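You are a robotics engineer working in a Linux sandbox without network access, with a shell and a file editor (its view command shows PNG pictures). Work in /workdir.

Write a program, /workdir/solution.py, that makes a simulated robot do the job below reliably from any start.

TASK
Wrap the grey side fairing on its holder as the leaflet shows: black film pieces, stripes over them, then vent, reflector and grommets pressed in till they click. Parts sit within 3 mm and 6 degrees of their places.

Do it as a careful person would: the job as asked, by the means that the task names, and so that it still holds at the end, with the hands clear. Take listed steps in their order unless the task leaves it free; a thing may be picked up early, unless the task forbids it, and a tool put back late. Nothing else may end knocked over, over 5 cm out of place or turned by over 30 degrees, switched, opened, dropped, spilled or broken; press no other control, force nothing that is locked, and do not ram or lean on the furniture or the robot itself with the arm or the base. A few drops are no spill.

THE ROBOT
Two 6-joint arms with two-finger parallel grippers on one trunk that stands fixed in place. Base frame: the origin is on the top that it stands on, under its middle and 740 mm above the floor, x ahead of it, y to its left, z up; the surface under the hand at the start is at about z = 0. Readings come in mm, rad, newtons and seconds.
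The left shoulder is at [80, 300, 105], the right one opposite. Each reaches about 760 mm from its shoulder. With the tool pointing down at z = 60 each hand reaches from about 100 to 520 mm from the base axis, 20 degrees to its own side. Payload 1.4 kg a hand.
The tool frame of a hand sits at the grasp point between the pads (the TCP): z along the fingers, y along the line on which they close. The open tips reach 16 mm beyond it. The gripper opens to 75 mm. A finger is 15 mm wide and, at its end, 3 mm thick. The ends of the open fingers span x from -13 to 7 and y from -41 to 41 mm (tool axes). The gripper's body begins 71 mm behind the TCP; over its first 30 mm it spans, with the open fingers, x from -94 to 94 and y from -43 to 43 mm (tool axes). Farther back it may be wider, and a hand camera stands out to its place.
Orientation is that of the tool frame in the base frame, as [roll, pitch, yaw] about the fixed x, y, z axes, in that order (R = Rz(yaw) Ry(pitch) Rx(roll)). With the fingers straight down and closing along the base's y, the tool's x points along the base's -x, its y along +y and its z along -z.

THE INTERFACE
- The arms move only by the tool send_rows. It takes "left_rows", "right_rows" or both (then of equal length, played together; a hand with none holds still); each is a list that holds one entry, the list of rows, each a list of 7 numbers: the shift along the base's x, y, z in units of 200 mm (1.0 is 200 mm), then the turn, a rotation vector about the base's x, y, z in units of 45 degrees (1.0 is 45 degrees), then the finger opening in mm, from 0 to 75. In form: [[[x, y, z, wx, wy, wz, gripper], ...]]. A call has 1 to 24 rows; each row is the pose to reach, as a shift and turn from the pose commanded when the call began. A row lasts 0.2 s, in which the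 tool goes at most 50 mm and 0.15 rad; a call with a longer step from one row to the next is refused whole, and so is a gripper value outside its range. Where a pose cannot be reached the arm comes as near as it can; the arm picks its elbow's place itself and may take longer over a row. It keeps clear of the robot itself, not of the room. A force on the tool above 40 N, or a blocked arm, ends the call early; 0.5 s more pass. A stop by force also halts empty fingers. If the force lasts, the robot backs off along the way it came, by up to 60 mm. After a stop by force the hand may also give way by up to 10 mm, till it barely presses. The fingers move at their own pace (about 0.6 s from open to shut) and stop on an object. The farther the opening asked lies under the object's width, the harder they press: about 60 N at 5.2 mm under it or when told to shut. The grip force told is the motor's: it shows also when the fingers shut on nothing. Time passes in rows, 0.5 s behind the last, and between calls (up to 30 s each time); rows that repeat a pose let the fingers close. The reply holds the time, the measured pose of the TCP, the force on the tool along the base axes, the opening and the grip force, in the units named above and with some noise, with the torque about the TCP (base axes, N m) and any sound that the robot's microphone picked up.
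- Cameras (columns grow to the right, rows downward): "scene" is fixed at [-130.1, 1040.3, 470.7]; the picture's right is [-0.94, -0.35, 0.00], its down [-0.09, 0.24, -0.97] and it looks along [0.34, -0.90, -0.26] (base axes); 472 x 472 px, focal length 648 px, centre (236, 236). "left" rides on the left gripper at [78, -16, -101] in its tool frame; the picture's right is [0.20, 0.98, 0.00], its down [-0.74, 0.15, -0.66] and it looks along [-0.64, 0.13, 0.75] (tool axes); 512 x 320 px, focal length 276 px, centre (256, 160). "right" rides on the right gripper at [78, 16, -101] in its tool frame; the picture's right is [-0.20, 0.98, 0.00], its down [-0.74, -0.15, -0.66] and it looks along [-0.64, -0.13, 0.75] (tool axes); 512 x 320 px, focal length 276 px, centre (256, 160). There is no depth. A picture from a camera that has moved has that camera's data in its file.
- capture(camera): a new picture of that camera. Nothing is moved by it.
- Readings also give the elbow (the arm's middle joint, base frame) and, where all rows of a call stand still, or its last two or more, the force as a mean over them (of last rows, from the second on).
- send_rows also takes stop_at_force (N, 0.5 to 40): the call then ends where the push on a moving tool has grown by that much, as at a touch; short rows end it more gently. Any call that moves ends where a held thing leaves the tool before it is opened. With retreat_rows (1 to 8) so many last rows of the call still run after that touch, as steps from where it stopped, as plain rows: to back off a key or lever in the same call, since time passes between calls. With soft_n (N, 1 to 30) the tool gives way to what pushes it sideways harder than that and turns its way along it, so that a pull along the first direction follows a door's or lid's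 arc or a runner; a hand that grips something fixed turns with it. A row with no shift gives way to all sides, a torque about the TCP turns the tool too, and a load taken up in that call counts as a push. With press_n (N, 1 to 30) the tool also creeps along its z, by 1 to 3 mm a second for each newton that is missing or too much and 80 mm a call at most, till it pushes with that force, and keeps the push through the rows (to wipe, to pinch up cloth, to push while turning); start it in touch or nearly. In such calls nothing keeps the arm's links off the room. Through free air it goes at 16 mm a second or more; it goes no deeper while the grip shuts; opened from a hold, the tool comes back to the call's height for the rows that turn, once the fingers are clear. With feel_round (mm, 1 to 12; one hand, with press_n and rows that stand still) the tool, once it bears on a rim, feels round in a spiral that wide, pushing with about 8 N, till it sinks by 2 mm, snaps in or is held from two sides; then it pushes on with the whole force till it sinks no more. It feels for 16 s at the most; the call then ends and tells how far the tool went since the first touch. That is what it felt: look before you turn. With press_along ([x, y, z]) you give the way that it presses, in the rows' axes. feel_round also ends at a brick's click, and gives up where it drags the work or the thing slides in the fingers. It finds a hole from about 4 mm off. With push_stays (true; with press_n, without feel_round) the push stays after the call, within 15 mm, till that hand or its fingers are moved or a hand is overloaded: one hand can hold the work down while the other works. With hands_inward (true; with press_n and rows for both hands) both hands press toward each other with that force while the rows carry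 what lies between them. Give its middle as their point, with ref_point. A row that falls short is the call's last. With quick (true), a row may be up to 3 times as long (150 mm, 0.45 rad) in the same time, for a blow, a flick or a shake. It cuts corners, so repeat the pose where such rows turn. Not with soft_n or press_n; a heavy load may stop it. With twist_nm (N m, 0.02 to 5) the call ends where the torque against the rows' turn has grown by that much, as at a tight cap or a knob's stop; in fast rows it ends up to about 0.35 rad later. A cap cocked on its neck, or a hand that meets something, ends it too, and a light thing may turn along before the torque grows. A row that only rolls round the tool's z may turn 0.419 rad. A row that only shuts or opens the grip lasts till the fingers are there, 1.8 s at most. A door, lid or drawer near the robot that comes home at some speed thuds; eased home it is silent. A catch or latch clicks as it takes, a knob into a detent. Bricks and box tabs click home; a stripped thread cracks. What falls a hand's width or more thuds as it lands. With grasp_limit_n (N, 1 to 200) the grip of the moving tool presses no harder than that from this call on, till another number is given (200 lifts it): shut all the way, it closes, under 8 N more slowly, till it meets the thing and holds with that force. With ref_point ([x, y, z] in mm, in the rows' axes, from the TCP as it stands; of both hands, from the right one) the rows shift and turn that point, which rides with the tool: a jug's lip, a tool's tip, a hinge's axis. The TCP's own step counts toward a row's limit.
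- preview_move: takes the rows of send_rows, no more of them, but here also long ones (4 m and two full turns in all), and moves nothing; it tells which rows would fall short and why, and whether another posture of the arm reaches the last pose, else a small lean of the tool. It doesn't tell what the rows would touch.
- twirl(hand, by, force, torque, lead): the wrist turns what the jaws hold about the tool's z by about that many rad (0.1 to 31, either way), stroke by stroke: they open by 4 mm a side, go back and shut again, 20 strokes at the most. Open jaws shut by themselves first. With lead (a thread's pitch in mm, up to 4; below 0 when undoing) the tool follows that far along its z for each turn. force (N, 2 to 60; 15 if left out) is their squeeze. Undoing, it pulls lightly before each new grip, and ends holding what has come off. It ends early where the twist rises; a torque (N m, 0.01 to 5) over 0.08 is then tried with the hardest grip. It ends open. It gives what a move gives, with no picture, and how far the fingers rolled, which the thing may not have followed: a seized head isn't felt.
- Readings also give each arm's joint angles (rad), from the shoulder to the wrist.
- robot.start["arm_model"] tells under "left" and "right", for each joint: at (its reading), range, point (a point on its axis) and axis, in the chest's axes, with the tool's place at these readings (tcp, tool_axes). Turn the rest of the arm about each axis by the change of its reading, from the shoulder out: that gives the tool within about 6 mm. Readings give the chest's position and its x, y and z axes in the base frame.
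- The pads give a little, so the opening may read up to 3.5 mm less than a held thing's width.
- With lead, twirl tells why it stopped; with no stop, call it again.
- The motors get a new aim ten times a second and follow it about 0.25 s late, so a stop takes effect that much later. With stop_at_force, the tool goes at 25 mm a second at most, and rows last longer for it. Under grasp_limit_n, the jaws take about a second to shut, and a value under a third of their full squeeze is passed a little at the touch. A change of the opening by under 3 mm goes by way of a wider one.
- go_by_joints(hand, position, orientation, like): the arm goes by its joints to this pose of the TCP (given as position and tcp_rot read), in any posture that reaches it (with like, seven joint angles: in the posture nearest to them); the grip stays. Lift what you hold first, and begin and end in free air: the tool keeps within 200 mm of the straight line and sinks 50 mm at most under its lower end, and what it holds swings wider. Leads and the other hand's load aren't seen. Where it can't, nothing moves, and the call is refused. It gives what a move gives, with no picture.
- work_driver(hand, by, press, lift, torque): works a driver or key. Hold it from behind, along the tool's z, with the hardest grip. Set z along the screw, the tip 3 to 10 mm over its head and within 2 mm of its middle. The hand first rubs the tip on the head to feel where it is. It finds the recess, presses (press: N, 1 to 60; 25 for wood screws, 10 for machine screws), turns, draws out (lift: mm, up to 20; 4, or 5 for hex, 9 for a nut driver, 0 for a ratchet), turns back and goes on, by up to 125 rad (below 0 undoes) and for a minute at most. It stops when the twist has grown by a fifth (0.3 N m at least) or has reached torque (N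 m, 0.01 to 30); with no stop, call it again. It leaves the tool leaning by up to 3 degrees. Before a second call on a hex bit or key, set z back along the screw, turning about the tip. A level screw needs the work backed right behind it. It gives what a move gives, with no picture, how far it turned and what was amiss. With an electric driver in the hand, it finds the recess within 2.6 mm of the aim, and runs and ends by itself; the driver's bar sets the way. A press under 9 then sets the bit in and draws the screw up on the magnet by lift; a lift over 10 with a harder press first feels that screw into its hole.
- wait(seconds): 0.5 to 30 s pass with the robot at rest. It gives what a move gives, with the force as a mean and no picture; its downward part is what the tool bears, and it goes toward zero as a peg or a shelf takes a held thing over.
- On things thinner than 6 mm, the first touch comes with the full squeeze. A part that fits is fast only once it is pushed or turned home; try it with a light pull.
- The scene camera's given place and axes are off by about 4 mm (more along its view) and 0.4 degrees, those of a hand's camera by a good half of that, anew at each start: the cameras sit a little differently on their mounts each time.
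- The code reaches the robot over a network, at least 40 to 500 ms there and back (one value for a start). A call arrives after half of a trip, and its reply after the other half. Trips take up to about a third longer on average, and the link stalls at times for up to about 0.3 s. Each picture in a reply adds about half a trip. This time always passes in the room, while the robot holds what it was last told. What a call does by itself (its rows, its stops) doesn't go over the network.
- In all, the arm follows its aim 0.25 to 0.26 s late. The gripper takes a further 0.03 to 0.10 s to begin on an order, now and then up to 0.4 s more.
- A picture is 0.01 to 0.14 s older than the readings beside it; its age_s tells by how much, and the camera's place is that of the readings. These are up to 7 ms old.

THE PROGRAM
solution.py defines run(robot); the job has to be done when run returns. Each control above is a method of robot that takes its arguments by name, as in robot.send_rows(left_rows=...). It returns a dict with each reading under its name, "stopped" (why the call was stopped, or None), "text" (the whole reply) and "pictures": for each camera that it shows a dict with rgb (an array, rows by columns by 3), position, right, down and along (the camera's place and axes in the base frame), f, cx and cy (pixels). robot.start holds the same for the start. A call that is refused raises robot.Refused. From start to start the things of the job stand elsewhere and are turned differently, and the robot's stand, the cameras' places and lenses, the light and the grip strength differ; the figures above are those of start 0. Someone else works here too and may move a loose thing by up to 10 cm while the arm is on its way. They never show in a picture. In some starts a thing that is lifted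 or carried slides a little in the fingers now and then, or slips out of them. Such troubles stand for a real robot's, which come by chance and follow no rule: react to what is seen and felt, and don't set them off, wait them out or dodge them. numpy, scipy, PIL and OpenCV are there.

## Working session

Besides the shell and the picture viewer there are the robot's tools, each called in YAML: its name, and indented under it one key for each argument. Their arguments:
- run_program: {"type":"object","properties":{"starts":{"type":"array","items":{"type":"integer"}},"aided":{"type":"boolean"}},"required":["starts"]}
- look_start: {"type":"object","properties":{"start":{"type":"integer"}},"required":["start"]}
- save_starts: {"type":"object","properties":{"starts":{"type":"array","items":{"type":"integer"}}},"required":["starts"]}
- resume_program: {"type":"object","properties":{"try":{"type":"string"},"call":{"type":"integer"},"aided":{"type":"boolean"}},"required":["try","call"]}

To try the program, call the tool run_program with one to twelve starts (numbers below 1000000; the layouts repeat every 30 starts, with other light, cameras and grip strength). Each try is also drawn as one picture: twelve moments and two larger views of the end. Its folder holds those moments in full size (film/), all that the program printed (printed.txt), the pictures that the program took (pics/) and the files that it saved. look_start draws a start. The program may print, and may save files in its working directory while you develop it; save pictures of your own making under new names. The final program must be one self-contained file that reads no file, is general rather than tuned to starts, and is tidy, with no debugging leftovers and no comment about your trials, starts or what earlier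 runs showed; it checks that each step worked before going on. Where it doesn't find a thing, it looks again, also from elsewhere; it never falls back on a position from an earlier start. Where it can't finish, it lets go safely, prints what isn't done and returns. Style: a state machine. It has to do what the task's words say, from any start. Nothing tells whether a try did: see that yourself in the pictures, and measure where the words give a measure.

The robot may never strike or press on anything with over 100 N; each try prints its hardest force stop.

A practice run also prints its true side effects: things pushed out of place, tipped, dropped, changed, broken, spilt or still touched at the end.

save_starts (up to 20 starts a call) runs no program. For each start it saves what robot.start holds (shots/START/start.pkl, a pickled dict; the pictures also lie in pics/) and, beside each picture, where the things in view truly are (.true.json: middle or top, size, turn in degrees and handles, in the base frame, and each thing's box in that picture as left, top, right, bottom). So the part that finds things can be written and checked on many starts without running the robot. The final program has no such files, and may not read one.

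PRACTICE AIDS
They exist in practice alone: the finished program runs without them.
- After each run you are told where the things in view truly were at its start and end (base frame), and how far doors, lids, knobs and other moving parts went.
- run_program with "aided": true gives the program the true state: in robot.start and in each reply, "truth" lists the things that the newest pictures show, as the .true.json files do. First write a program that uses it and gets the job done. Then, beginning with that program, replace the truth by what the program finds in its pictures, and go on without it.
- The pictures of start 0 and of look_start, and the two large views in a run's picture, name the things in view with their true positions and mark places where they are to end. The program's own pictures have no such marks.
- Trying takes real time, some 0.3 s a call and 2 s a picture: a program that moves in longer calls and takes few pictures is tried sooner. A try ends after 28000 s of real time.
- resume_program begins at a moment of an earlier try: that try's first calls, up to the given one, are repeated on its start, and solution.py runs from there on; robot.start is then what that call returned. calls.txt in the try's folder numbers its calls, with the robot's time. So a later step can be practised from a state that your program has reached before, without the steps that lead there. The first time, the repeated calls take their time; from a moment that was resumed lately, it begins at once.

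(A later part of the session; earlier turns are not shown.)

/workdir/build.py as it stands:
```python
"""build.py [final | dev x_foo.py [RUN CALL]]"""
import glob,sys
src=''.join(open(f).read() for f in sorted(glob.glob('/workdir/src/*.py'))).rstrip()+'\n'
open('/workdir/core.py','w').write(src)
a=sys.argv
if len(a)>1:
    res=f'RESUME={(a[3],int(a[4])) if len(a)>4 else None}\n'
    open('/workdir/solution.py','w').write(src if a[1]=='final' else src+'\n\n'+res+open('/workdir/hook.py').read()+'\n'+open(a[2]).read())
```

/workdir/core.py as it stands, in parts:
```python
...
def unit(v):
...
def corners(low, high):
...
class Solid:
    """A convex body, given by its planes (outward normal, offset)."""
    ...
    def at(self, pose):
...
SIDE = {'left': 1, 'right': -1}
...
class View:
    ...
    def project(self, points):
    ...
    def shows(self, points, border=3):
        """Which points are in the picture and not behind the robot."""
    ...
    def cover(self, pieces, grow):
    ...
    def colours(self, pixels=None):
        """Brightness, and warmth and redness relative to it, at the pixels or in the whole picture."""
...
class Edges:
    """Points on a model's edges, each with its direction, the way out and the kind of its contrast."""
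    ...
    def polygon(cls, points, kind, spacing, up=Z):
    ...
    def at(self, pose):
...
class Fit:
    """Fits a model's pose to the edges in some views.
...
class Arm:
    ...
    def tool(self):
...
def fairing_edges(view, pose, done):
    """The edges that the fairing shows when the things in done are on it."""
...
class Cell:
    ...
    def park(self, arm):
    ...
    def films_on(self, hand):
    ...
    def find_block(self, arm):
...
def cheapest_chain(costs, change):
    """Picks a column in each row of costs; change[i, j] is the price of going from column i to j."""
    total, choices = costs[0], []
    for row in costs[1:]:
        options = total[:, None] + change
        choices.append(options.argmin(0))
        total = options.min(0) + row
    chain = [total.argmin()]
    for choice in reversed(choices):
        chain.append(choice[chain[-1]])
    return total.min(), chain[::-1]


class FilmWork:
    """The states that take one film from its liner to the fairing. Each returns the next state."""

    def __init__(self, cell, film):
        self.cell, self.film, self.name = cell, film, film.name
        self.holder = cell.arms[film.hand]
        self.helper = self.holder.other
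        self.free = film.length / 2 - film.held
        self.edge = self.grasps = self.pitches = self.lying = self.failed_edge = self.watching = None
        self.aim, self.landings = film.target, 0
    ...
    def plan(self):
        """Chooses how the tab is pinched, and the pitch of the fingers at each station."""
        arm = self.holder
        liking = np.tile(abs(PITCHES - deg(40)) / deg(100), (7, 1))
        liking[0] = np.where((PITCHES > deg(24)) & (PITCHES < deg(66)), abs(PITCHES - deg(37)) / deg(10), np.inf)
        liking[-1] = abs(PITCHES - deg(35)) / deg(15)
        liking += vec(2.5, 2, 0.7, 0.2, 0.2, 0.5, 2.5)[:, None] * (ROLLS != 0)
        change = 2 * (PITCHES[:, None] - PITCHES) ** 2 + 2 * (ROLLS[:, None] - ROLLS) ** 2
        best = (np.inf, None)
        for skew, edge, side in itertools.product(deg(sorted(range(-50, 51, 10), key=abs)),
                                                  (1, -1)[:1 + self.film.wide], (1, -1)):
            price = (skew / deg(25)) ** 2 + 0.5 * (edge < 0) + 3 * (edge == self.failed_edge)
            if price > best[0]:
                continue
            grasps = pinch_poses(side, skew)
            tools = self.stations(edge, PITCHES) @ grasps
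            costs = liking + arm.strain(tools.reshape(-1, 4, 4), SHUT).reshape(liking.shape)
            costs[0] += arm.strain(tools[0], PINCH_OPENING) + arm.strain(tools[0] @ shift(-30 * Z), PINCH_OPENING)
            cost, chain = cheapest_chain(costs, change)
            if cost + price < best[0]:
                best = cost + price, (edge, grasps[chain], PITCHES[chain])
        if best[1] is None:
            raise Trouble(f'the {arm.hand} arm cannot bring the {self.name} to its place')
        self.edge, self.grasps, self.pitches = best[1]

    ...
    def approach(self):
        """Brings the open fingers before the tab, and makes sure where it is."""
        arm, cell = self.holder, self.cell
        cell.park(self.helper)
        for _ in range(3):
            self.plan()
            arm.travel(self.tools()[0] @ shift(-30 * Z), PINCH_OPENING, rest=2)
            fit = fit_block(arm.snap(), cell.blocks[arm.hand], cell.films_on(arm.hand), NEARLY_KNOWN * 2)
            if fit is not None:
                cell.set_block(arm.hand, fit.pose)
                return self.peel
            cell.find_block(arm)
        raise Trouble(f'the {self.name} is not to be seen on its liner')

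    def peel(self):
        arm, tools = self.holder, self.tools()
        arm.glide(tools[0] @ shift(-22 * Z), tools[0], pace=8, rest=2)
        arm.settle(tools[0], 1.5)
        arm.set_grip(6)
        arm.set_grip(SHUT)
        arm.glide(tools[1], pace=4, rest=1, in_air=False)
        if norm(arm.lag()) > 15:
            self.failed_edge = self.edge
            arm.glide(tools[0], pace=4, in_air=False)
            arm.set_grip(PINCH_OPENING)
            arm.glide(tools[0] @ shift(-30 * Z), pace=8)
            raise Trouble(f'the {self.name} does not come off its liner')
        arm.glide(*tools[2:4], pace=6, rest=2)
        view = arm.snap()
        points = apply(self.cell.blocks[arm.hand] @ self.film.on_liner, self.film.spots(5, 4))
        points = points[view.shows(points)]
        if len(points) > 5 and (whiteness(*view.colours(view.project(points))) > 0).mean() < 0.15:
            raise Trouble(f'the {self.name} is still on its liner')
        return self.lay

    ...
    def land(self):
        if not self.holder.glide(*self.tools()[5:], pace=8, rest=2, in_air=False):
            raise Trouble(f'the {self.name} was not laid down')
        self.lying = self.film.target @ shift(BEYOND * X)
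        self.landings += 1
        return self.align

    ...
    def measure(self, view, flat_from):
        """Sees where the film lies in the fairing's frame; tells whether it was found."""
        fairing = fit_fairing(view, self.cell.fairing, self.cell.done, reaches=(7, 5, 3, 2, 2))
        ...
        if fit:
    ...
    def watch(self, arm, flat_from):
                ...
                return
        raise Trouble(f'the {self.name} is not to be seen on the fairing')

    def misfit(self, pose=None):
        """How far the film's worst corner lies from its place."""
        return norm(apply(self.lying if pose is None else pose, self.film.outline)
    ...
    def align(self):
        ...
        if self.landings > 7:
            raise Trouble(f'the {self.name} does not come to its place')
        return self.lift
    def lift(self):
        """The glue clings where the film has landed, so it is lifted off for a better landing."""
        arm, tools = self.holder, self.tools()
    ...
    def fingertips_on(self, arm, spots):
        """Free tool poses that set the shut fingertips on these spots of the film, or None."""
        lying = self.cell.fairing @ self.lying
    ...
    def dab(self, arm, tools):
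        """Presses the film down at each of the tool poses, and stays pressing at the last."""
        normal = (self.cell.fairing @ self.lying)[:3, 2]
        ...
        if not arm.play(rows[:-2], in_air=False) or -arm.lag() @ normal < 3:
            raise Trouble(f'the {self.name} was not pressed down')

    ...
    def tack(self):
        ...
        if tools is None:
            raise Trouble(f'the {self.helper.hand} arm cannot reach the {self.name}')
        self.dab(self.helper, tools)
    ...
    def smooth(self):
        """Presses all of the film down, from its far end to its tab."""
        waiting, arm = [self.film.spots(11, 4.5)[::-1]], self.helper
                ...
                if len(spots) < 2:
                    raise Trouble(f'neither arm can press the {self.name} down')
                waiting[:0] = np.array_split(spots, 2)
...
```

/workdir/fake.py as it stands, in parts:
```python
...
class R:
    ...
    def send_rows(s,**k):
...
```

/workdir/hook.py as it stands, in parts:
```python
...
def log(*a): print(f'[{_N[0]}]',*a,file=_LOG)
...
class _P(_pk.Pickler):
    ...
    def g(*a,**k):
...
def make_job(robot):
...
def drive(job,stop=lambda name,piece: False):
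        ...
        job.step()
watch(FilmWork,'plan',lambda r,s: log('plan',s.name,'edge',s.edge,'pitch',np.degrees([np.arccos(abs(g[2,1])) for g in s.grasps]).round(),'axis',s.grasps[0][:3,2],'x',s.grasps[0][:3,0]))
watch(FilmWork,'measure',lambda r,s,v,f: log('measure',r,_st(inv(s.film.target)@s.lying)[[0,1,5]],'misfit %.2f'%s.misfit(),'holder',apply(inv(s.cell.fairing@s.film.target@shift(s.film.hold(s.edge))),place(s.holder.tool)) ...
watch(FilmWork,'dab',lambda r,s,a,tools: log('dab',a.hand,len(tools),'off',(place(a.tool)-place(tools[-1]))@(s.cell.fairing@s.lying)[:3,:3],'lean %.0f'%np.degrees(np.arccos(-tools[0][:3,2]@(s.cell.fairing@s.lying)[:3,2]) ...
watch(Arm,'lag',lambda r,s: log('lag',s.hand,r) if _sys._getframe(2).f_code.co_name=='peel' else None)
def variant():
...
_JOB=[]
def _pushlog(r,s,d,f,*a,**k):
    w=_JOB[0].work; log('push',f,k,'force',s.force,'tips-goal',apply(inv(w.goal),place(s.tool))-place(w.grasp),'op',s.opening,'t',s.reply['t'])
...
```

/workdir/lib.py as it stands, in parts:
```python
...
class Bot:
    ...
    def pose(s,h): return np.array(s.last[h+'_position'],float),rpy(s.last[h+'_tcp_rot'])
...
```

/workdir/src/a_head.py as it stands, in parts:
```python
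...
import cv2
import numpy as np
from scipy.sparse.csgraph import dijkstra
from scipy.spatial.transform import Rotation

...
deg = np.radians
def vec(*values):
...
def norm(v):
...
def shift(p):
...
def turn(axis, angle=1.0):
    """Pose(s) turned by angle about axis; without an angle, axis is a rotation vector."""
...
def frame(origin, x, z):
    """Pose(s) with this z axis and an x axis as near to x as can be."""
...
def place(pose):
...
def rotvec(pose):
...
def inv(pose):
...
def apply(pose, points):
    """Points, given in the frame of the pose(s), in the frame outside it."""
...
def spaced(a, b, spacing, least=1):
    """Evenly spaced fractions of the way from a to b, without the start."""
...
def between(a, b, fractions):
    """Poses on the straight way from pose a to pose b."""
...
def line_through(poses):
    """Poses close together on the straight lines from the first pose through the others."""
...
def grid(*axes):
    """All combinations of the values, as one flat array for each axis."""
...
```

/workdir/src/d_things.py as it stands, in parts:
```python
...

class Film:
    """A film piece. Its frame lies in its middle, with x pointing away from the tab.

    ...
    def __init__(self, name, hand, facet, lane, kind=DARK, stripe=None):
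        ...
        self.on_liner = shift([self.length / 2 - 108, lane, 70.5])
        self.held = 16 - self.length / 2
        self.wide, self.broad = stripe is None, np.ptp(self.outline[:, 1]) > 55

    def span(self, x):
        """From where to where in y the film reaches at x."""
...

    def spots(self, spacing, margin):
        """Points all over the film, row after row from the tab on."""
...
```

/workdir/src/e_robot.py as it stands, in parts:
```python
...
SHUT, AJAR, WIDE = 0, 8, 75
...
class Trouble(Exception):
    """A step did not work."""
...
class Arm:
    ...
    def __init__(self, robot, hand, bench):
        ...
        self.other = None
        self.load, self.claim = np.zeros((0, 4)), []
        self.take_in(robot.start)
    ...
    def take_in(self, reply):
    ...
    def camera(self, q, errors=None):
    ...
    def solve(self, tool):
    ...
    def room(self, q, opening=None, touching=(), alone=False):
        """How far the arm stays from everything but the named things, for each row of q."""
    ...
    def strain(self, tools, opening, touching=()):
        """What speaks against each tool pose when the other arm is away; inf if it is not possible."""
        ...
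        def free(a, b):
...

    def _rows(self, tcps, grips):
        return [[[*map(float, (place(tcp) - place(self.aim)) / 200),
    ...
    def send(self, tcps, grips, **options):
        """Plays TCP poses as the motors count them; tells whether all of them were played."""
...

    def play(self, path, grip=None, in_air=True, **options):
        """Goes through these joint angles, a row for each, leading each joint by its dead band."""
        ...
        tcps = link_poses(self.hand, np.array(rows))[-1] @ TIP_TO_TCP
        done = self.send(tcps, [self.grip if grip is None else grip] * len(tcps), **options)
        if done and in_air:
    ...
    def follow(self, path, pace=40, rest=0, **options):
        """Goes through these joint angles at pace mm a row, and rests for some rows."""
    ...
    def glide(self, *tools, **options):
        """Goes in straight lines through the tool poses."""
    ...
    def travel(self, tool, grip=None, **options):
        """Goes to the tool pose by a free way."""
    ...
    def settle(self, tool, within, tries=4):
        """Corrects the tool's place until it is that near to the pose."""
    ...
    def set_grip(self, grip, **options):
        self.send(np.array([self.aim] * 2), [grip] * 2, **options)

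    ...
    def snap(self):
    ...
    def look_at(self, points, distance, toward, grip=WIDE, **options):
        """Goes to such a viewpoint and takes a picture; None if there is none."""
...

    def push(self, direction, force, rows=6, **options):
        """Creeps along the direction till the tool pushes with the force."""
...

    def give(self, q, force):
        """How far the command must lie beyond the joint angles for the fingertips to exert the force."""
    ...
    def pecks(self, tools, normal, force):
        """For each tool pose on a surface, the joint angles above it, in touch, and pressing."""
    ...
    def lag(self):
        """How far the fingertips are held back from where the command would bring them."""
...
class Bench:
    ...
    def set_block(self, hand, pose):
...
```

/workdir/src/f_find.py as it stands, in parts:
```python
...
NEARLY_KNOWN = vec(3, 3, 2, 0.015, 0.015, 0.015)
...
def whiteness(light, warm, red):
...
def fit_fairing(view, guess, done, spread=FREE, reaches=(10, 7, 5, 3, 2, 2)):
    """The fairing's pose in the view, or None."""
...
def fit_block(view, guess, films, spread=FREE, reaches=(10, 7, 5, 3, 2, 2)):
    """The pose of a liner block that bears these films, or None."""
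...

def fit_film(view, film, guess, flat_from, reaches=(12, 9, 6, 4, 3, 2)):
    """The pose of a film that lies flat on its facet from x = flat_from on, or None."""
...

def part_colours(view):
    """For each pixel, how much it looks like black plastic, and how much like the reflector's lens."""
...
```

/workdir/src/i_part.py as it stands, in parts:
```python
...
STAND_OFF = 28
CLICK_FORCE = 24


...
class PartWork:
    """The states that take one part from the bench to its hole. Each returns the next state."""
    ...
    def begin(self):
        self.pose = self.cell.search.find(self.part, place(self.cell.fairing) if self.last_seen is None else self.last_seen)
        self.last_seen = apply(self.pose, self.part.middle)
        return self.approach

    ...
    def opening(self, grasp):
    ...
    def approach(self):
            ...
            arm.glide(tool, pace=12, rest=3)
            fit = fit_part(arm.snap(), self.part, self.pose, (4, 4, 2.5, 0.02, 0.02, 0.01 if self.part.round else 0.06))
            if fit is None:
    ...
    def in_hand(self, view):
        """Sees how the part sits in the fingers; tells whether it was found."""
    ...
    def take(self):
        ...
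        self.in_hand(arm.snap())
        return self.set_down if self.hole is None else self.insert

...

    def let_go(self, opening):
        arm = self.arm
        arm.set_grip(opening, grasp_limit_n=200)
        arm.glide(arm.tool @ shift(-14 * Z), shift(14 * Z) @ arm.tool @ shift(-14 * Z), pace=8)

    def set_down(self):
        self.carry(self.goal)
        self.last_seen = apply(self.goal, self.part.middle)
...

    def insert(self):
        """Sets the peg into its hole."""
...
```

```bash
cd /workdir; cp -r src src_032; python3 - <<'E'
import re
def sub(path,a,b):
    s=open(path).read(); assert s.count(a)==1,(path,a,s.count(a)); open(path,'w').write(s.replace(a,b))
def cut(path,a,b,new):
    s=open(path).read(); i=s.index(a); j=s.index(b,i) if b else len(s); open(path,'w').write(s[:i]+new+s[j:])
sub('src/a_head.py',"import numpy as np\n","import numpy as np\nfrom scipy.optimize import minimize\n")
# ---- robot
p='src/e_robot.py'
cut(p,"    def _rows(self","    def play(",'''    def send(self, tcps, grip, **options):
        """Plays TCP poses as the motors count them; tells whether all of them were played."""
        rows = []
        for a, b in zip([self.aim, *tcps], tcps):
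            length = max(norm(place(b) - place(a)) / 48, norm(rotvec(b @ inv(a))) / 0.145)
            rows.extend(between(a, b, spaced([0], [length], 1)))
        for begin in range(0, len(rows), 24):
            part = np.array(rows[begin:begin + 24])
            steps = np.c_[(place(part) - place(self.aim)) / 200, rotvec(part @ inv(self.aim)) / deg(45),
                          np.full(len(part), np.clip(grip, SHUT, WIDE))]
            reply = self.robot.send_rows(**{self.hand + '_rows': [steps.tolist()]}, **options)
            self.take_in(reply)
            self.other.take_in(reply)
            self.aim, self.grip = part[-1], grip
            self.heard += str(reply.get('heard', ''))
            if reply['stopped'] or 'out of reach' in reply['text']:
                self.aim = self.tcp
                return False
        return True

''')
sub(p,"done = self.send(tcps, [self.grip if grip is None else grip] * len(tcps), **options)","done = self.send(tcps, self.grip if grip is None else grip, **options)")
sub(p,"self.send(np.array([self.aim] * 2), [grip] * 2, **options)","self.send([self.aim] * 2, grip, **options)")
sub(p,"self.load, self.claim = np.zeros((0, 4)), []","self.load, self.claim, self.heard = np.zeros((0, 4)), [], ''")
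cut(p,"    def push(self","    def give(",'''    def push(self, force, rows=3):
        """Pushes with this force on what the tool touches; with no force, just stops pushing."""
        return self.play(np.tile(self.q + self.give(self.q, force), (rows, 1)), in_air=False)

''')
# ---- film model
p='src/d_things.py'
sub(p,"        self.held = 16 - self.length / 2\n","        self.held, self.free = 16 - self.length / 2, self.length - 16\n")
sub(p,"    def spots(self, spacing, margin):",'''    @functools.lru_cache(None)
    def droop(self, pitch, height=np.inf):
        """The film's line when its tab is held at this pitch and height over a surface.

        Each row tells of one point: its x on the film, and how far it is ahead of and below the hold.
        """
        ends = np.linspace(-0.5, 0.5, max(4, round(self.length / 23.5) + 1)) * self.length
        link = ends[1] - ends[0]
        widths, hinges = (vec(*(np.ptp(self.span(x)) for x in xs)) for xs in (ends[1:] - link / 2, ends[1:-1] + 0.01))
        ends[0] = self.held

        def line(bends):
            slopes = pitch + np.r_[0, np.cumsum(bends)]
            return np.cumsum(np.c_[np.cos(slopes), np.sin(slopes)] * np.diff(ends)[:, None], 0)

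        def energy(bends):
            down = line(bends)[:, 1]
            return ((BENDING_LENGTH / link) ** 3 * hinges @ bends ** 2 - widths[1:] @ (down[1:] + down[:-1]) / link
                    + 10 * (np.maximum(down - height, 0) ** 2).sum())

        flat = np.r_[-pitch, np.zeros(len(hinges) - 1)]
        return np.c_[ends, np.vstack([(0, 0), line(minimize(energy, flat).x)])]

    def spots(self, spacing, margin):''')
sub(p,"class Film:\n","# A film that juts out this far begins to hang down.\nBENDING_LENGTH = 48\n\n\nclass Film:\n")
p='src/f_find.py'
cut(p,"def fit_film(","def part_colours",'''def fit_film(view, edges, guess, reaches=(12, 9, 6, 4, 3, 2)):
    """The pose on its facet of a film with these edges, or None."""
    fit = Fit([view], lambda v, pose: edges, guess, (8, 6, 0.01, 1e-4, 1e-4, 0.08), reaches)
    return fit if fit.found >= 15 and fit.share > 0.5 else None


''')
E
cat > src/h_film.py <<'E'
# ------------------------------------------------------------------------------ sticking films

PITCHES, ROLLS = grid(deg(np.arange(15, 71, 5)), deg([0, -14, 14]))
PINCH_OPENING = 44
# A film is peeled along this slope (ahead and up, for each mm of its length).
PEEL = vec(0.66, 0, 0.94)
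# The fingertips pinch a tab this far before the block's edge, on which it hinges.
HINGE = 8
# A film's far end touches down beyond its place by this share of its length, and trails back.
TRAIL = 0.08
SLANT = 20
PRESS = 6
# The stations of the holding hand.
PINCHING, STARTED, PEELED, RAISED, HANGING, SINKING, LANDED, LOW = range(8)


def pinch_poses(side, skew, pitches, rolls):
    """The tool on a tab, in the film's axes: its pads slope down toward the film by the pitch."""
    return turn(X, rolls) @ turn(Y, pitches) @ turn(Z, skew) @ frame(np.zeros(3), side * Y, X)


def cheapest_chain(costs, change):
    """Picks a column in each row of costs; change[i, j] is the price of going from column i to j."""
    total, choices = costs[0], []
    for row in costs[1:]:
        options = total[:, None] + change
        choices.append(options.argmin(0))
        total = options.min(0) + row
    chain = [total.argmin()]
    for choice in reversed(choices):
        chain.append(choice[chain[-1]])
    return total.min(), chain[::-1]


class FilmWork:
    """The states that take one film from its liner to the fairing. Each returns the next state."""

    def __init__(self, cell, film):
        self.cell, self.film, self.name = cell, film, film.name
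        self.holder = cell.arms[film.hand]
        self.helper = self.holder.other
        self.edge = self.side = self.skew = self.pitches = self.rolls = self.failed_edge = None
        self.aim, self.lying, self.landings = film.target, film.target, 0

    def begin(self):
        return self.approach

    # Planning.

    def height(self, pitch, share=None):
        """How high the tab is held: lowest, or at a share of the way from landed to hanging free."""
        lowest = 4 + 10 * np.sin(pitch)
        landed = max(lowest, 0.22 * self.film.free)
        return lowest if share is None else landed + share * (self.film.droop(pitch)[-1, 2] - landed)

    def over_facet(self, pitch, share=None):
        """How the hold is shifted at that height when the film's far end rests in its place."""
        film, height = self.film, self.height(pitch, share)
        return vec(film.free * (1 + TRAIL * (share or 0)) - film.droop(pitch, height)[-1, 1], 0, height)

    def stations(self, edge, pitches):
        """The hold on the film at each station, for each pitch.

        A wide film is peeled aslant, beginning at one edge, or it would lift its block.
        """
        film = self.film
        hold = shift(film.hold(edge))
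        tab = self.cell.blocks[film.hand] @ film.on_liner @ hold
        slant = edge * deg((20 if film.broad else SLANT * film.wide) + 10 * (self.failed_edge is not None))
        roll = slant * (0.68 if np.allclose(film.hold(1), film.hold(-1), atol=8) else 1.25)
        slope = apply(turn(Z, -slant), PEEL)
        pinch = tab @ shift(HINGE * ((1 - np.cos(pitches))[..., None] * X + np.sin(pitches)[..., None] * Z))
        peel = [tab @ shift(way * slope) @ turn(X, roll) for way in (26, film.free + 12)]
        peel.append(tab @ shift((film.free + 12) * slope + 16 * Z))
        lay = [self.cell.fairing @ self.aim @ hold @ shift([self.over_facet(pitch, share) + up * Z for pitch in pitches])
               for share, up in ((1, 16), (0.5, 0), (0, 0), (None, 0))]
        return np.array(np.broadcast_arrays(pinch, *peel, *lay))

    def plan(self):
        """Chooses how the tab is pinched, and how the fingers lean at each station."""
        arm = self.holder
        liking = abs(PITCHES - deg(37)) / deg([10, 100, 100, 100, 60, 60, 20, 20])[:, None]
        liking[PINCHING, PITCHES < deg(24)] = np.inf
        liking += vec(2.5, 2, 0.7, 0.2, 0.7, 1.5, 2.5, 1)[:, None] * (ROLLS != 0)
        change = 2 * (PITCHES[:, None] - PITCHES) ** 2 + 2 * (ROLLS[:, None] - ROLLS) ** 2
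        best = (np.inf, None)
        for skew, edge, side in itertools.product(deg(sorted(range(-50, 51, 10), key=abs)),
                                                  (1, -1)[:1 + self.film.wide], (1, -1)):
            price = (skew / deg(25)) ** 2 + 0.5 * (edge < 0) + 3 * (edge == self.failed_edge)
            if price > best[0]:
                continue
            tools = self.stations(edge, PITCHES) @ pinch_poses(side, skew, PITCHES, ROLLS)
            costs = liking + arm.strain(tools.reshape(-1, 4, 4), SHUT).reshape(liking.shape)
            for back in (0, 30):
                costs[PINCHING] += arm.strain(tools[PINCHING] @ shift(-back * Z), PINCH_OPENING)
            cost, chain = cheapest_chain(costs, change)
            if cost + price < best[0]:
                best = cost + price, (edge, side, skew, PITCHES[chain], ROLLS[chain])
        if best[1] is None:
            raise Trouble(f'the {arm.hand} arm cannot bring the {self.name} to its place')
        self.edge, self.side, self.skew, self.pitches, self.rolls = best[1]

    @property
    def grasps(self):
        return pinch_poses(self.side, self.skew, self.pitches, self.rolls)

    def tools(self):
        return self.stations(self.edge, self.pitches).diagonal().transpose(2, 0, 1) @ self.grasps

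    def landing(self):
        """Tool poses from hanging to landed, along which the film keeps its natural bend."""
        shares = vec(1, 0.96, 0.88, 0.76, 0.6, 0.4, 0.2, 0)
        pitches, rolls = (np.interp(shares, (0, 0.5, 1), angles[[LANDED, SINKING, HANGING]])
                          for angles in (self.pitches, self.rolls))
        holds = shift(self.film.hold(self.edge) + list(map(self.over_facet, pitches, shares)))
        tools = self.cell.fairing @ self.aim @ holds @ pinch_poses(self.side, self.skew, pitches, rolls)
        return [self.tools()[HANGING], *tools]

    # Taking the film.

    def approach(self):
        """Brings the open fingers before the tab, and makes sure where it is."""
        arm, cell = self.holder, self.cell
        cell.park(self.helper)
        for _ in range(3):
            self.plan()
            arm.travel(self.tools()[PINCHING] @ shift(-30 * Z), PINCH_OPENING, rest=2)
            fit = fit_block(arm.snap(), cell.blocks[arm.hand], cell.films_on(arm.hand), NEARLY_KNOWN * 2)
            if fit is not None:
                cell.set_block(arm.hand, fit.pose)
                return self.peel
            cell.find_block(arm)
        raise Trouble(f'the {self.name} is not to be seen on its liner')

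    def peel(self):
        arm, tools = self.holder, self.tools()
        arm.glide(tools[PINCHING] @ shift(-22 * Z), tools[PINCHING], pace=8, rest=2)
        arm.settle(tools[PINCHING], 1.5)
        arm.set_grip(6)
        arm.set_grip(SHUT)
        way = line_through(tools[:RAISED + 1])
        for part in np.array_split(way, len(way) // 2):
            arm.follow(arm.solve(part), pace=5, in_air=False)
            if norm(arm.lag()) > 40:
                self.failed_edge = self.edge
                arm.glide(tools[PINCHING], pace=4, in_air=False)
                arm.set_grip(PINCH_OPENING)
                arm.glide(tools[PINCHING] @ shift(-30 * Z), pace=8)
                raise Trouble(f'the {self.name} does not come off its liner')
        view = arm.snap()
        points = apply(self.cell.blocks[arm.hand] @ self.film.on_liner, self.film.spots(5, 4))
        points = points[view.shows(points)]
        if len(points) > 5 and (whiteness(*view.colours(view.project(points))) > 0).mean() < 0.15:
            raise Trouble(f'the {self.name} is still on its liner')
        return self.carry

    def carry(self):
        arm = self.holder
        _, ahead, down = self.film.droop(self.pitches[RAISED]).T
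        arm.load = np.c_[apply(inv(self.grasps[RAISED]), np.c_[ahead, 0 * ahead, -down]), np.full(len(ahead), 8)]
        try:
            arm.travel(self.tools()[HANGING], pace=25, rest=4)
        finally:
            arm.load = np.zeros((0, 4))
        return self.land

    # Putting it in its place.

    def land(self):
        """Lays the film's far end on the fairing."""
        arm, way = self.holder, self.landing()
        if not arm.glide(*way, pace=7, rest=2, in_air=False):
            raise Trouble(f'the {self.name} was not laid down')
        self.lying = self.film.target
        self.landings += 1
        return self.align

    def edges(self, station=None):
        """The film's edges that are near the fairing when the tab is at the station, or let go."""
        edges = Edges.polygon(self.film.outline, self.film.kind, 2)
        if station is None:
            return edges
        height = self.height(self.pitches[station], 0 if station == LANDED else None)
        along, ahead, down = self.film.droop(self.pitches[station], height).T
        x = edges.points[:, 0].copy()
        edges.points[:, 0] = along[-1] - ahead[-1] + np.interp(x, along, ahead)
        edges.points[:, 2] = np.maximum(height - np.interp(x, along, down), 0)
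        return edges[(edges.points[:, 2] < 6) & (x > self.film.held + 8)]

    def measure(self, view, edges):
        """Sees where the film lies in the fairing's frame; tells whether it was found."""
        fairing = fit_fairing(view, self.cell.fairing, self.cell.done, reaches=(7, 5, 3, 2, 2))
        if fairing is None:
            return False
        fits = [fit_film(view, edges, fairing.pose @ self.lying @ shift(offset))
                for offset in ((0, 0, 0), (9, 0, 0), (-9, 0, 0), (0, 5, 0), (0, -5, 0))]
        fit = max(filter(None, fits), key=lambda fit: fit.found, default=None)
        if fit:
            self.lying = inv(fairing.pose) @ fit.pose
        return bool(fit)

    def watch(self, arm, station=None):
        """Measures the film with an arm's camera."""
        target, edges = self.cell.fairing @ self.film.target, self.edges(station)
        points = apply(target, edges.points[::5] + 2 * Z)
        inward = vec(0, -SIDE[arm.hand], 0)
        for aside in (0.3 * X, 0.7 * X, -0.2 * X, 0.3 * X + 0.5 * inward):
            view = arm.look_at(points, 195, 0.35 * inward + aside - target[:3, 2])
            if view is not None and self.measure(view, edges):
                return
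        raise Trouble(f'the {self.name} is not to be seen on the fairing')

    def misfit(self):
        """How far the film's worst corner lies from its place."""
        return norm(apply(self.lying, self.film.outline) - apply(self.film.target, self.film.outline)).max()

    def align(self):
        """The helper sees where the film has landed, and the aim is corrected by that."""
        self.watch(self.helper, LANDED)
        if self.misfit() < 1.3 + 0.15 * self.landings:
            return self.tack
        if self.landings > 11:
            raise Trouble(f'the {self.name} does not come to its place')
        wanted = self.film.target @ inv(self.lying) @ self.aim
        self.lift()
        self.aim = between(self.aim, wanted, 1.0 if self.landings == 1 or self.misfit() > 5 else 0.6)
        self.holder.glide(self.tools()[HANGING], pace=6, rest=4)
        return self.land

    def lift(self):
        """The glue clings where the film has landed, so it is lifted off for a better landing."""
        arm, way = self.holder, self.landing()[::-1]
        if arm.room(arm.solve(np.array(way)), touching=tuple(self.cell.bench.solids)[1:]).min() < 0:
            self.cell.park(self.helper)
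        arm.glide(*way, pace=10)

    # Sticking it down.

    def fingertips_on(self, arm, spots):
        """Free tool poses that set the shut fingertips on these spots of the film, or None."""
        lying = self.cell.fairing @ self.lying
        return arm.fingertips_on(apply(lying, spots), lying[:3, 2])

    def dab(self, arm, tools):
        """Presses the film down at each of the tool poses, and stays pressing at the last."""
        normal = (self.cell.fairing @ self.lying)[:3, 2]
        arm.travel(shift(20 * normal) @ tools[0], SHUT)
        arm.glide(shift(10 * normal) @ tools[0], pace=8, rest=1)
        above, touching, pressing = arm.pecks(tools, normal, PRESS)
        rows = np.stack([above, touching, pressing, pressing, touching, above], 1).reshape(-1, 6)
        if not arm.play(rows[:-2], in_air=False) or -arm.lag() @ normal < 3:
            raise Trouble(f'the {self.name} was not pressed down')

    def lift_off(self, arm, tool):
        normal = (self.cell.fairing @ self.lying)[:3, 2]
        arm.glide(tool, shift(22 * normal) @ tool, pace=10, rest=1)

    def tack(self):
        """The helper pins the film's far end down while the holder lowers the rest and lets go."""
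        film, holder = self.film, self.holder
        normal = (self.cell.fairing @ film.target)[:3, 2]
        holder.claim = [holder.solve(self.tools()[LOW])]
        xs = film.length / 2 - np.arange(8, max(0.3 * film.free, 18), 9)
        spots = np.c_[xs, [np.mean(film.span(x)) for x in xs], 0 * xs]
        tools = next((t for n in range(len(xs), 0, -1)
                      if (t := self.fingertips_on(self.helper, spots[:n])) is not None), None)
        holder.claim = []
        if tools is None:
            raise Trouble(f'the {self.helper.hand} arm cannot reach the {self.name}')
        self.dab(self.helper, tools)
        landed, low = self.tools()[LANDED:]
        low = shift(place(holder.tool) - place(landed) + 2 * normal) @ low
        holder.glide(low, pace=4, rest=1, in_air=False)
        holder.set_grip(AJAR)
        holder.glide(shift(5 * normal) @ low @ shift(-30 * Z), pace=8)
        self.lift_off(self.helper, tools[-1])
        return self.smooth

    def smooth(self):
        """Presses all of the film down, from its far end to its tab."""
        waiting, arm = [self.film.spots(SPACING, 4.5)[::-1]], self.helper
        while waiting:
            spots = waiting.pop(0)
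            for arm in (arm, arm.other):
                self.cell.park(arm.other)
                tools = self.fingertips_on(arm, spots)
                if tools is not None:
                    self.dab(arm, tools)
                    self.lift_off(arm, tools[-1])
                    break
            else:
                if len(spots) < 2:
                    raise Trouble(f'neither arm can press the {self.name} down')
                waiting[:0] = np.array_split(spots, 2)
        self.watch(arm)
        self.cell.done[self.name] = self.lying
        return None


SPACING = 11

E
cat t_plan.py scene.py
```

```text
from scene import *
import sys,time
for i in map(int,sys.argv[1:] or range(30)):
    c=cell(i); out=[]
    for f in FILMS:
        if f.hand not in c.blocks: out.append('?'); continue
        w=FilmWork(c,f)
        try: w.plan(); g=w.grasps; out.append('%+d %s p%d/%d s%d'%(w.edge,'+' if g[0][1,0]>0 else '-',round(np.degrees(np.arccos(abs(g[0][2,1])))),round(np.degrees(w.pitches[-1])),round(np.degrees(np.arcsin(g[0][1,2]))))+' r'+''.join(str(int(abs(x[1,1])>0.01)) for x in g))
        except Trouble: out.append('FAIL')
    print(i,' | '.join(out),flush=True)
"""a Cell with the true poses of a layout, for planning tests"""
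from core import *
import pickle, tl
np.set_printoptions(precision=2,suppress=True,linewidth=200)
FIX={7:(318,-241),13:(318,9),17:(318,9),26:(318,9)}
RB={8:(451,-378,-96),21:(454,-399,-87),23:(459,-430,-90)}
class R:
    def __init__(s,i): s.start=pickle.load(open(f'/workdir/shots/{i}/start.pkl','rb'))
def cell(i,cls=Cell):
    c=cls(R(i)); T=tl.things(i); f=[t for t in T if 'grey side' in t['name']]
    if f: F=shift([*f[0]['centre'][:2],0])
    else:
        for n,off in (('slotted rack',(67,-524)),('fittings board',(157,11)),('side fairing leaflet',(351,11))):
            g=[t for t in T if t['name']==n]
            if g: F=shift([*(vec(*g[0]['centre'][:2])-off),0]); break
    if i in FIX: F=shift([*FIX[i],0])
    c.calibration.fairing=F@turn(Z,deg(-90)); c.bench.set_fairing(c.fairing); del c.bench.solids['unknown']
    for t in T:
        if t['name']=='liner block':
            h='left' if t['centre'][1]>F[1,3] else 'right'; c.blocks[h]=shift([*t['centre'][:2],0])@turn(Z,deg(t['yaw']+90)); c.bench.set_block(h,c.blocks[h])
    if i in RB: c.set_block('right',shift([*RB[i][:2],0])@turn(Z,deg(RB[i][2]+90)))
    c.things=T
    return c

def why(a,q,opening):
    c,r=a.balls(q[None],opening); d={n:(s.distance(c[0])-r) for n,s in a.bench.solids.items()}; n=min(d,key=lambda n:d[n].min())
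    return f'q {np.degrees(q).round()} jroom {joint_room(q):.2f} room {a.room(q[None],opening,alone=True)[0]:.1f} {n} {d[n].min():.1f} ball {d[n].argmin()}/{len(r)}'
```

```bash
cd /workdir; cat > ed.py <<'E'
def sub(path,a,b):
    path='/workdir/'+path; s=open(path).read(); assert s.count(a)==1,(path,a,s.count(a)); open(path,'w').write(s.replace(a,b))
def cut(path,a,b,new):
    path='/workdir/'+path; s=open(path).read(); assert s.count(a)==1,(path,a,s.count(a)); i=s.index(a); j=s.index(b,i) if b else len(s); open(path,'w').write(s[:i]+new+s[j:])
E
python3 - <<'E'
from ed import *
p='src/i_part.py'
sub(p,"CLICK_FORCE = 24\n","")
sub(p,"        self.last_seen = apply(self.pose, self.part.middle)\n        return self.approach","""        self.pose[2, 3] -= min(apply(self.pose, self.part.points)[:, 2].min(), 0)
        self.last_seen = apply(self.pose, self.part.middle)
        return self.approach""")
sub(p,"(4, 4, 2.5, 0.02","(4, 4, 4, 0.02")
cut(p,"    def let_go(self","    def set_down",'''    def let_go(self, opening):
        arm = self.arm
        arm.push(0 * Z)
        arm.set_grip(opening, grasp_limit_n=200)
        arm.glide(arm.tool @ shift(-14 * Z), shift(14 * Z) @ arm.tool @ shift(-14 * Z), pace=8)

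''')
cut(p,"    def insert(self","",'''    def bring(self):
        """Brings the part over its hole, and sees where both are."""
        arm, cell, part = self.arm, self.cell, self.part
        self.carry(self.goal)
        self.last_seen = place(self.goal)
        view = arm.snap()
        self.in_hand(view)
        view.cover([apply(view.tool @ inv(self.grasp), part.points)], 3)
        fit = Fit([view], lambda v, pose: fairing_edges(v, pose, cell.done), cell.fairing,
                  (2, 2, 1.5, 0.003, 0.003, 0.006), (7, 5, 3, 2))
        if fit.found >= 20 and fit.share > 0.5:
            self.goal = fit.pose @ inv(cell.fairing) @ self.goal
        return self.insert

    def probe(self, offset):
        """Lowers the peg that far beside the supposed hole; tells where the part stops, from its seat."""
        arm, seated = self.arm, self.goal @ shift(offset) @ self.grasp
        over = shift((self.part.depth + 3) * Z) @ seated
        arm.glide(over, pace=6, rest=2)
        arm.settle(over, 0.8, 2)
        arm.glide(shift(-Z) @ seated, pace=3, rest=2, in_air=False)
        return place(inv(self.goal) @ arm.tool @ inv(self.grasp))

    def withdraw(self):
        self.arm.push(0 * Z, 1)
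        self.arm.glide(shift(4 * Z) @ self.arm.tool, pace=4)

    def insert(self):
        """Feels for the hole with the peg, each time where it is now most likely to be."""
        x, y = grid(*[np.arange(-5, 5.1, 0.5)] * 2)
        offsets = np.c_[x, y, 0 * x]
        likely = np.exp(-0.5 * (norm(offsets) / 1.6) ** 2)
        self.arm.heard = ''
        for _ in range(20):
            stop = self.probe(offsets[likely.argmax()])
            if stop[2] < self.part.depth / 2:
                break
            likely *= 1 - 0.85 * np.exp(-0.5 * (norm(offsets - stop * (1, 1, 0)) / 1.0) ** 2)
            self.withdraw()
        else:
            raise Trouble(f'the {self.name} does not find its hole')
        self.goal = self.goal @ shift(stop * (1, 1, 0))
        self.click(IN_GRIP)
        self.let_go(self.opening(self.grasp) - 6)
        return self.check if self.clicked() else self.press

    def clicked(self):
        return self.arm.heard.rfind('snap') > self.arm.heard.rfind('pop')

    def click(self, forces):
        for force in forces:
            if not self.clicked():
                self.arm.push(-force * Z)

    def press(self):
        """Presses on the part with the shut fingertips until it clicks."""
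        arm = self.arm
        tools = arm.fingertips_on(apply(self.goal, self.part.high * Z)[None], Z)
        if tools is None:
            raise Trouble(f'the {self.name} cannot be pressed')
        arm.travel(shift(22 * Z) @ tools[0], SHUT)
        arm.glide(shift(6 * Z) @ tools[0], pace=6, rest=2)
        arm.settle(shift(6 * Z) @ tools[0], 1, 2)
        arm.glide(shift(-2 * Z) @ tools[0], pace=3, rest=1, in_air=False)
        self.click(ON_TOP)
        arm.push(0 * Z)
        arm.glide(shift(25 * Z) @ tools[0], pace=10, rest=2)
        return self.check

    def check(self):
        part, cell = self.part, self.cell
        cell.bench.solids[self.hole] = Solid.box(part.low, part.high).at(self.goal)
        box = apply(self.goal, corners(part.low * (1, 1, 0), part.high))
        outward = unit((place(self.goal) - place(cell.fairing)) * (1, 1, 0))
        view = self.arm.look_at(box[1::2] + 3 * Z, 170, 0.3 * X - 0.4 * outward - Z)
        cell.done[self.hole] = inv(cell.fairing) @ self.goal
        return None


IN_GRIP = (4, 6, 8, 10, 12)
ON_TOP = (4, 6, 8, 10, 12, 15, 18, 22)

''')
sub(p,"return self.set_down if self.hole is None else self.insert","return self.set_down if self.hole is None else self.bring")
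cut('hook.py',"def _pushlog","",'''def _pushlog(r,s,f,*a,**k):
    w=_JOB[0].work
    if f.any(): log('push',f[2],'force',s.force,'part-goal',place(inv(w.goal)@s.tool@inv(w.grasp)),'op',s.opening,s.heard)
watch(Arm,'push',_pushlog)
watch(PartWork,'probe',lambda r,s,o: log('probe',o[:2],'->',r,'turn',np.degrees(rotvec(inv(s.goal)@s.arm.tool@inv(s.grasp))),'F',s.arm.force,s.arm.heard))
''')
sub('hook.py',"np.degrees([np.arccos(abs(g[2,1])) for g in s.grasps]).round(),'axis',s.grasps[0][:3,2],'x',s.grasps[0][:3,0])","np.degrees(s.pitches).round(),'roll',np.sign(s.rolls),'skew %.0f'%np.degrees(s.skew),'side',s.side)")
sub('hook.py',"watch(Arm,'lag',lambda r,s: log('lag',s.hand,r) if _sys._getframe(2).f_code.co_name=='peel' else None)","""_LAG=[]
watch(Arm,'lag',lambda r,s: _LAG.append(int(round(norm(r)))) if _sys._getframe(2).f_code.co_name=='peel' else None)
watch(FilmWork,'peel',lambda r,s: (log('lags',_LAG),_LAG.clear()))""")
E
cat > x_mix.py <<'E'
@dev
def run(robot):
    global SLANT,TRAIL,SPACING,IN_GRIP
    job=make_job(robot); v=variant()
    if v%2==0:
        job.queue=job.queue[6:]
        if v%4==2: IN_GRIP=()
        ins=PartWork.insert
        def insert(s):
            s.arm.heard=''; rnd=np.random.default_rng(len(job.queue)+v)
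            for k in range(10 if len(job.queue)>1 else 0):
                s.probe(np.r_[rnd.uniform(-2.5,2.5,2),0])
                if s.arm.heard: s.let_go(s.opening(s.grasp)-6); return s.check
                s.arm.push(0*Z,1); s.arm.glide(shift((s.part.depth+3)*Z)@s.goal@s.grasp,pace=4)
            s.in_hand(s.arm.snap())
            return ins(s)
        PartWork.insert=insert
    else:
        job.queue=job.queue[:6]; SPACING=22
        SLANT,TRAIL={1:(20,0.08),3:(0,0.0),5:(20,0.16)}[v]
        al=FilmWork.align
        def align(s):
            r=al(s)
            if r==s.tack and s.landings<4: s.lift(); s.holder.glide(s.tools()[HANGING],pace=6,rest=4); return s.land
            return r
        FilmWork.align=align
    drive(job,lambda n,p: job.cell.arms['left'].reply['t']>650)
E
sed -i 's/^        try: w.plan.*/        try: w.plan(); out.append("%+d%+d p%d\/%d s%d r"%(w.edge,w.side,*np.degrees(w.pitches[[0,6]]).round(),round(np.degrees(w.skew)))+"".join(str(int(r!=0)) for r in w.rolls))/' t_plan.py
python3 build.py; time python3 t_plan.py 0 5 7 9 14 21; python3 build.py dev x_mix.py
```

```text
0 +1+1 p30/35 s20 r00000000 | +1+1 p70/35 s0 r00000000 | +1+1 p60/45 s10 r00000000 | -1+1 p35/50 s-10 r00000000 | +1-1 p55/40 s0 r00000000 | +1+1 p35/65 s-10 r10000011
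5 +1+1 p35/35 s0 r00000000 | +1+1 p35/35 s20 r00000000 | +1-1 p35/50 s0 r00000000 | +1+1 p35/55 s10 r00000000 | +1+1 p35/35 s10 r00000000 | +1+1 p35/35 s0 r00000000
7 +1+1 p35/40 s10 r00000000 | +1+1 p35/35 s10 r00000000 | +1+1 p35/45 s10 r00000000 | +1+1 p35/45 s-30 r00000000 | +1+1 p35/35 s0 r00000000 | +1+1 p35/35 s-10 r00000000
9 +1+1 p35/35 s20 r00000000 | -1+1 p40/25 s40 r10010000 | +1-1 p40/65 s0 r00000000 | -1+1 p35/65 s0 r00000000 | +1-1 p40/35 s10 r00000000 | +1+1 p35/35 s0 r00000000
14 +1+1 p35/35 s0 r00000000 | +1-1 p35/35 s0 r00000000 | +1-1 p35/50 s0 r00000000 | +1+1 p35/60 s-20 r00000000 | +1-1 p35/40 s0 r00000000 | +1+1 p35/35 s0 r00000000
21 +1+1 p35/35 s0 r00000000 | +1+1 p35/30 s10 r00000000 | +1-1 p45/60 s-30 r00001000 | +1+1 p35/55 s0 r00000000 | +1+1 p55/35 s10 r00000000 | +1+1 p35/35 s-10 r00000000
real	0m33.628s
user	0m32.826s
sys	0m0.729s
```

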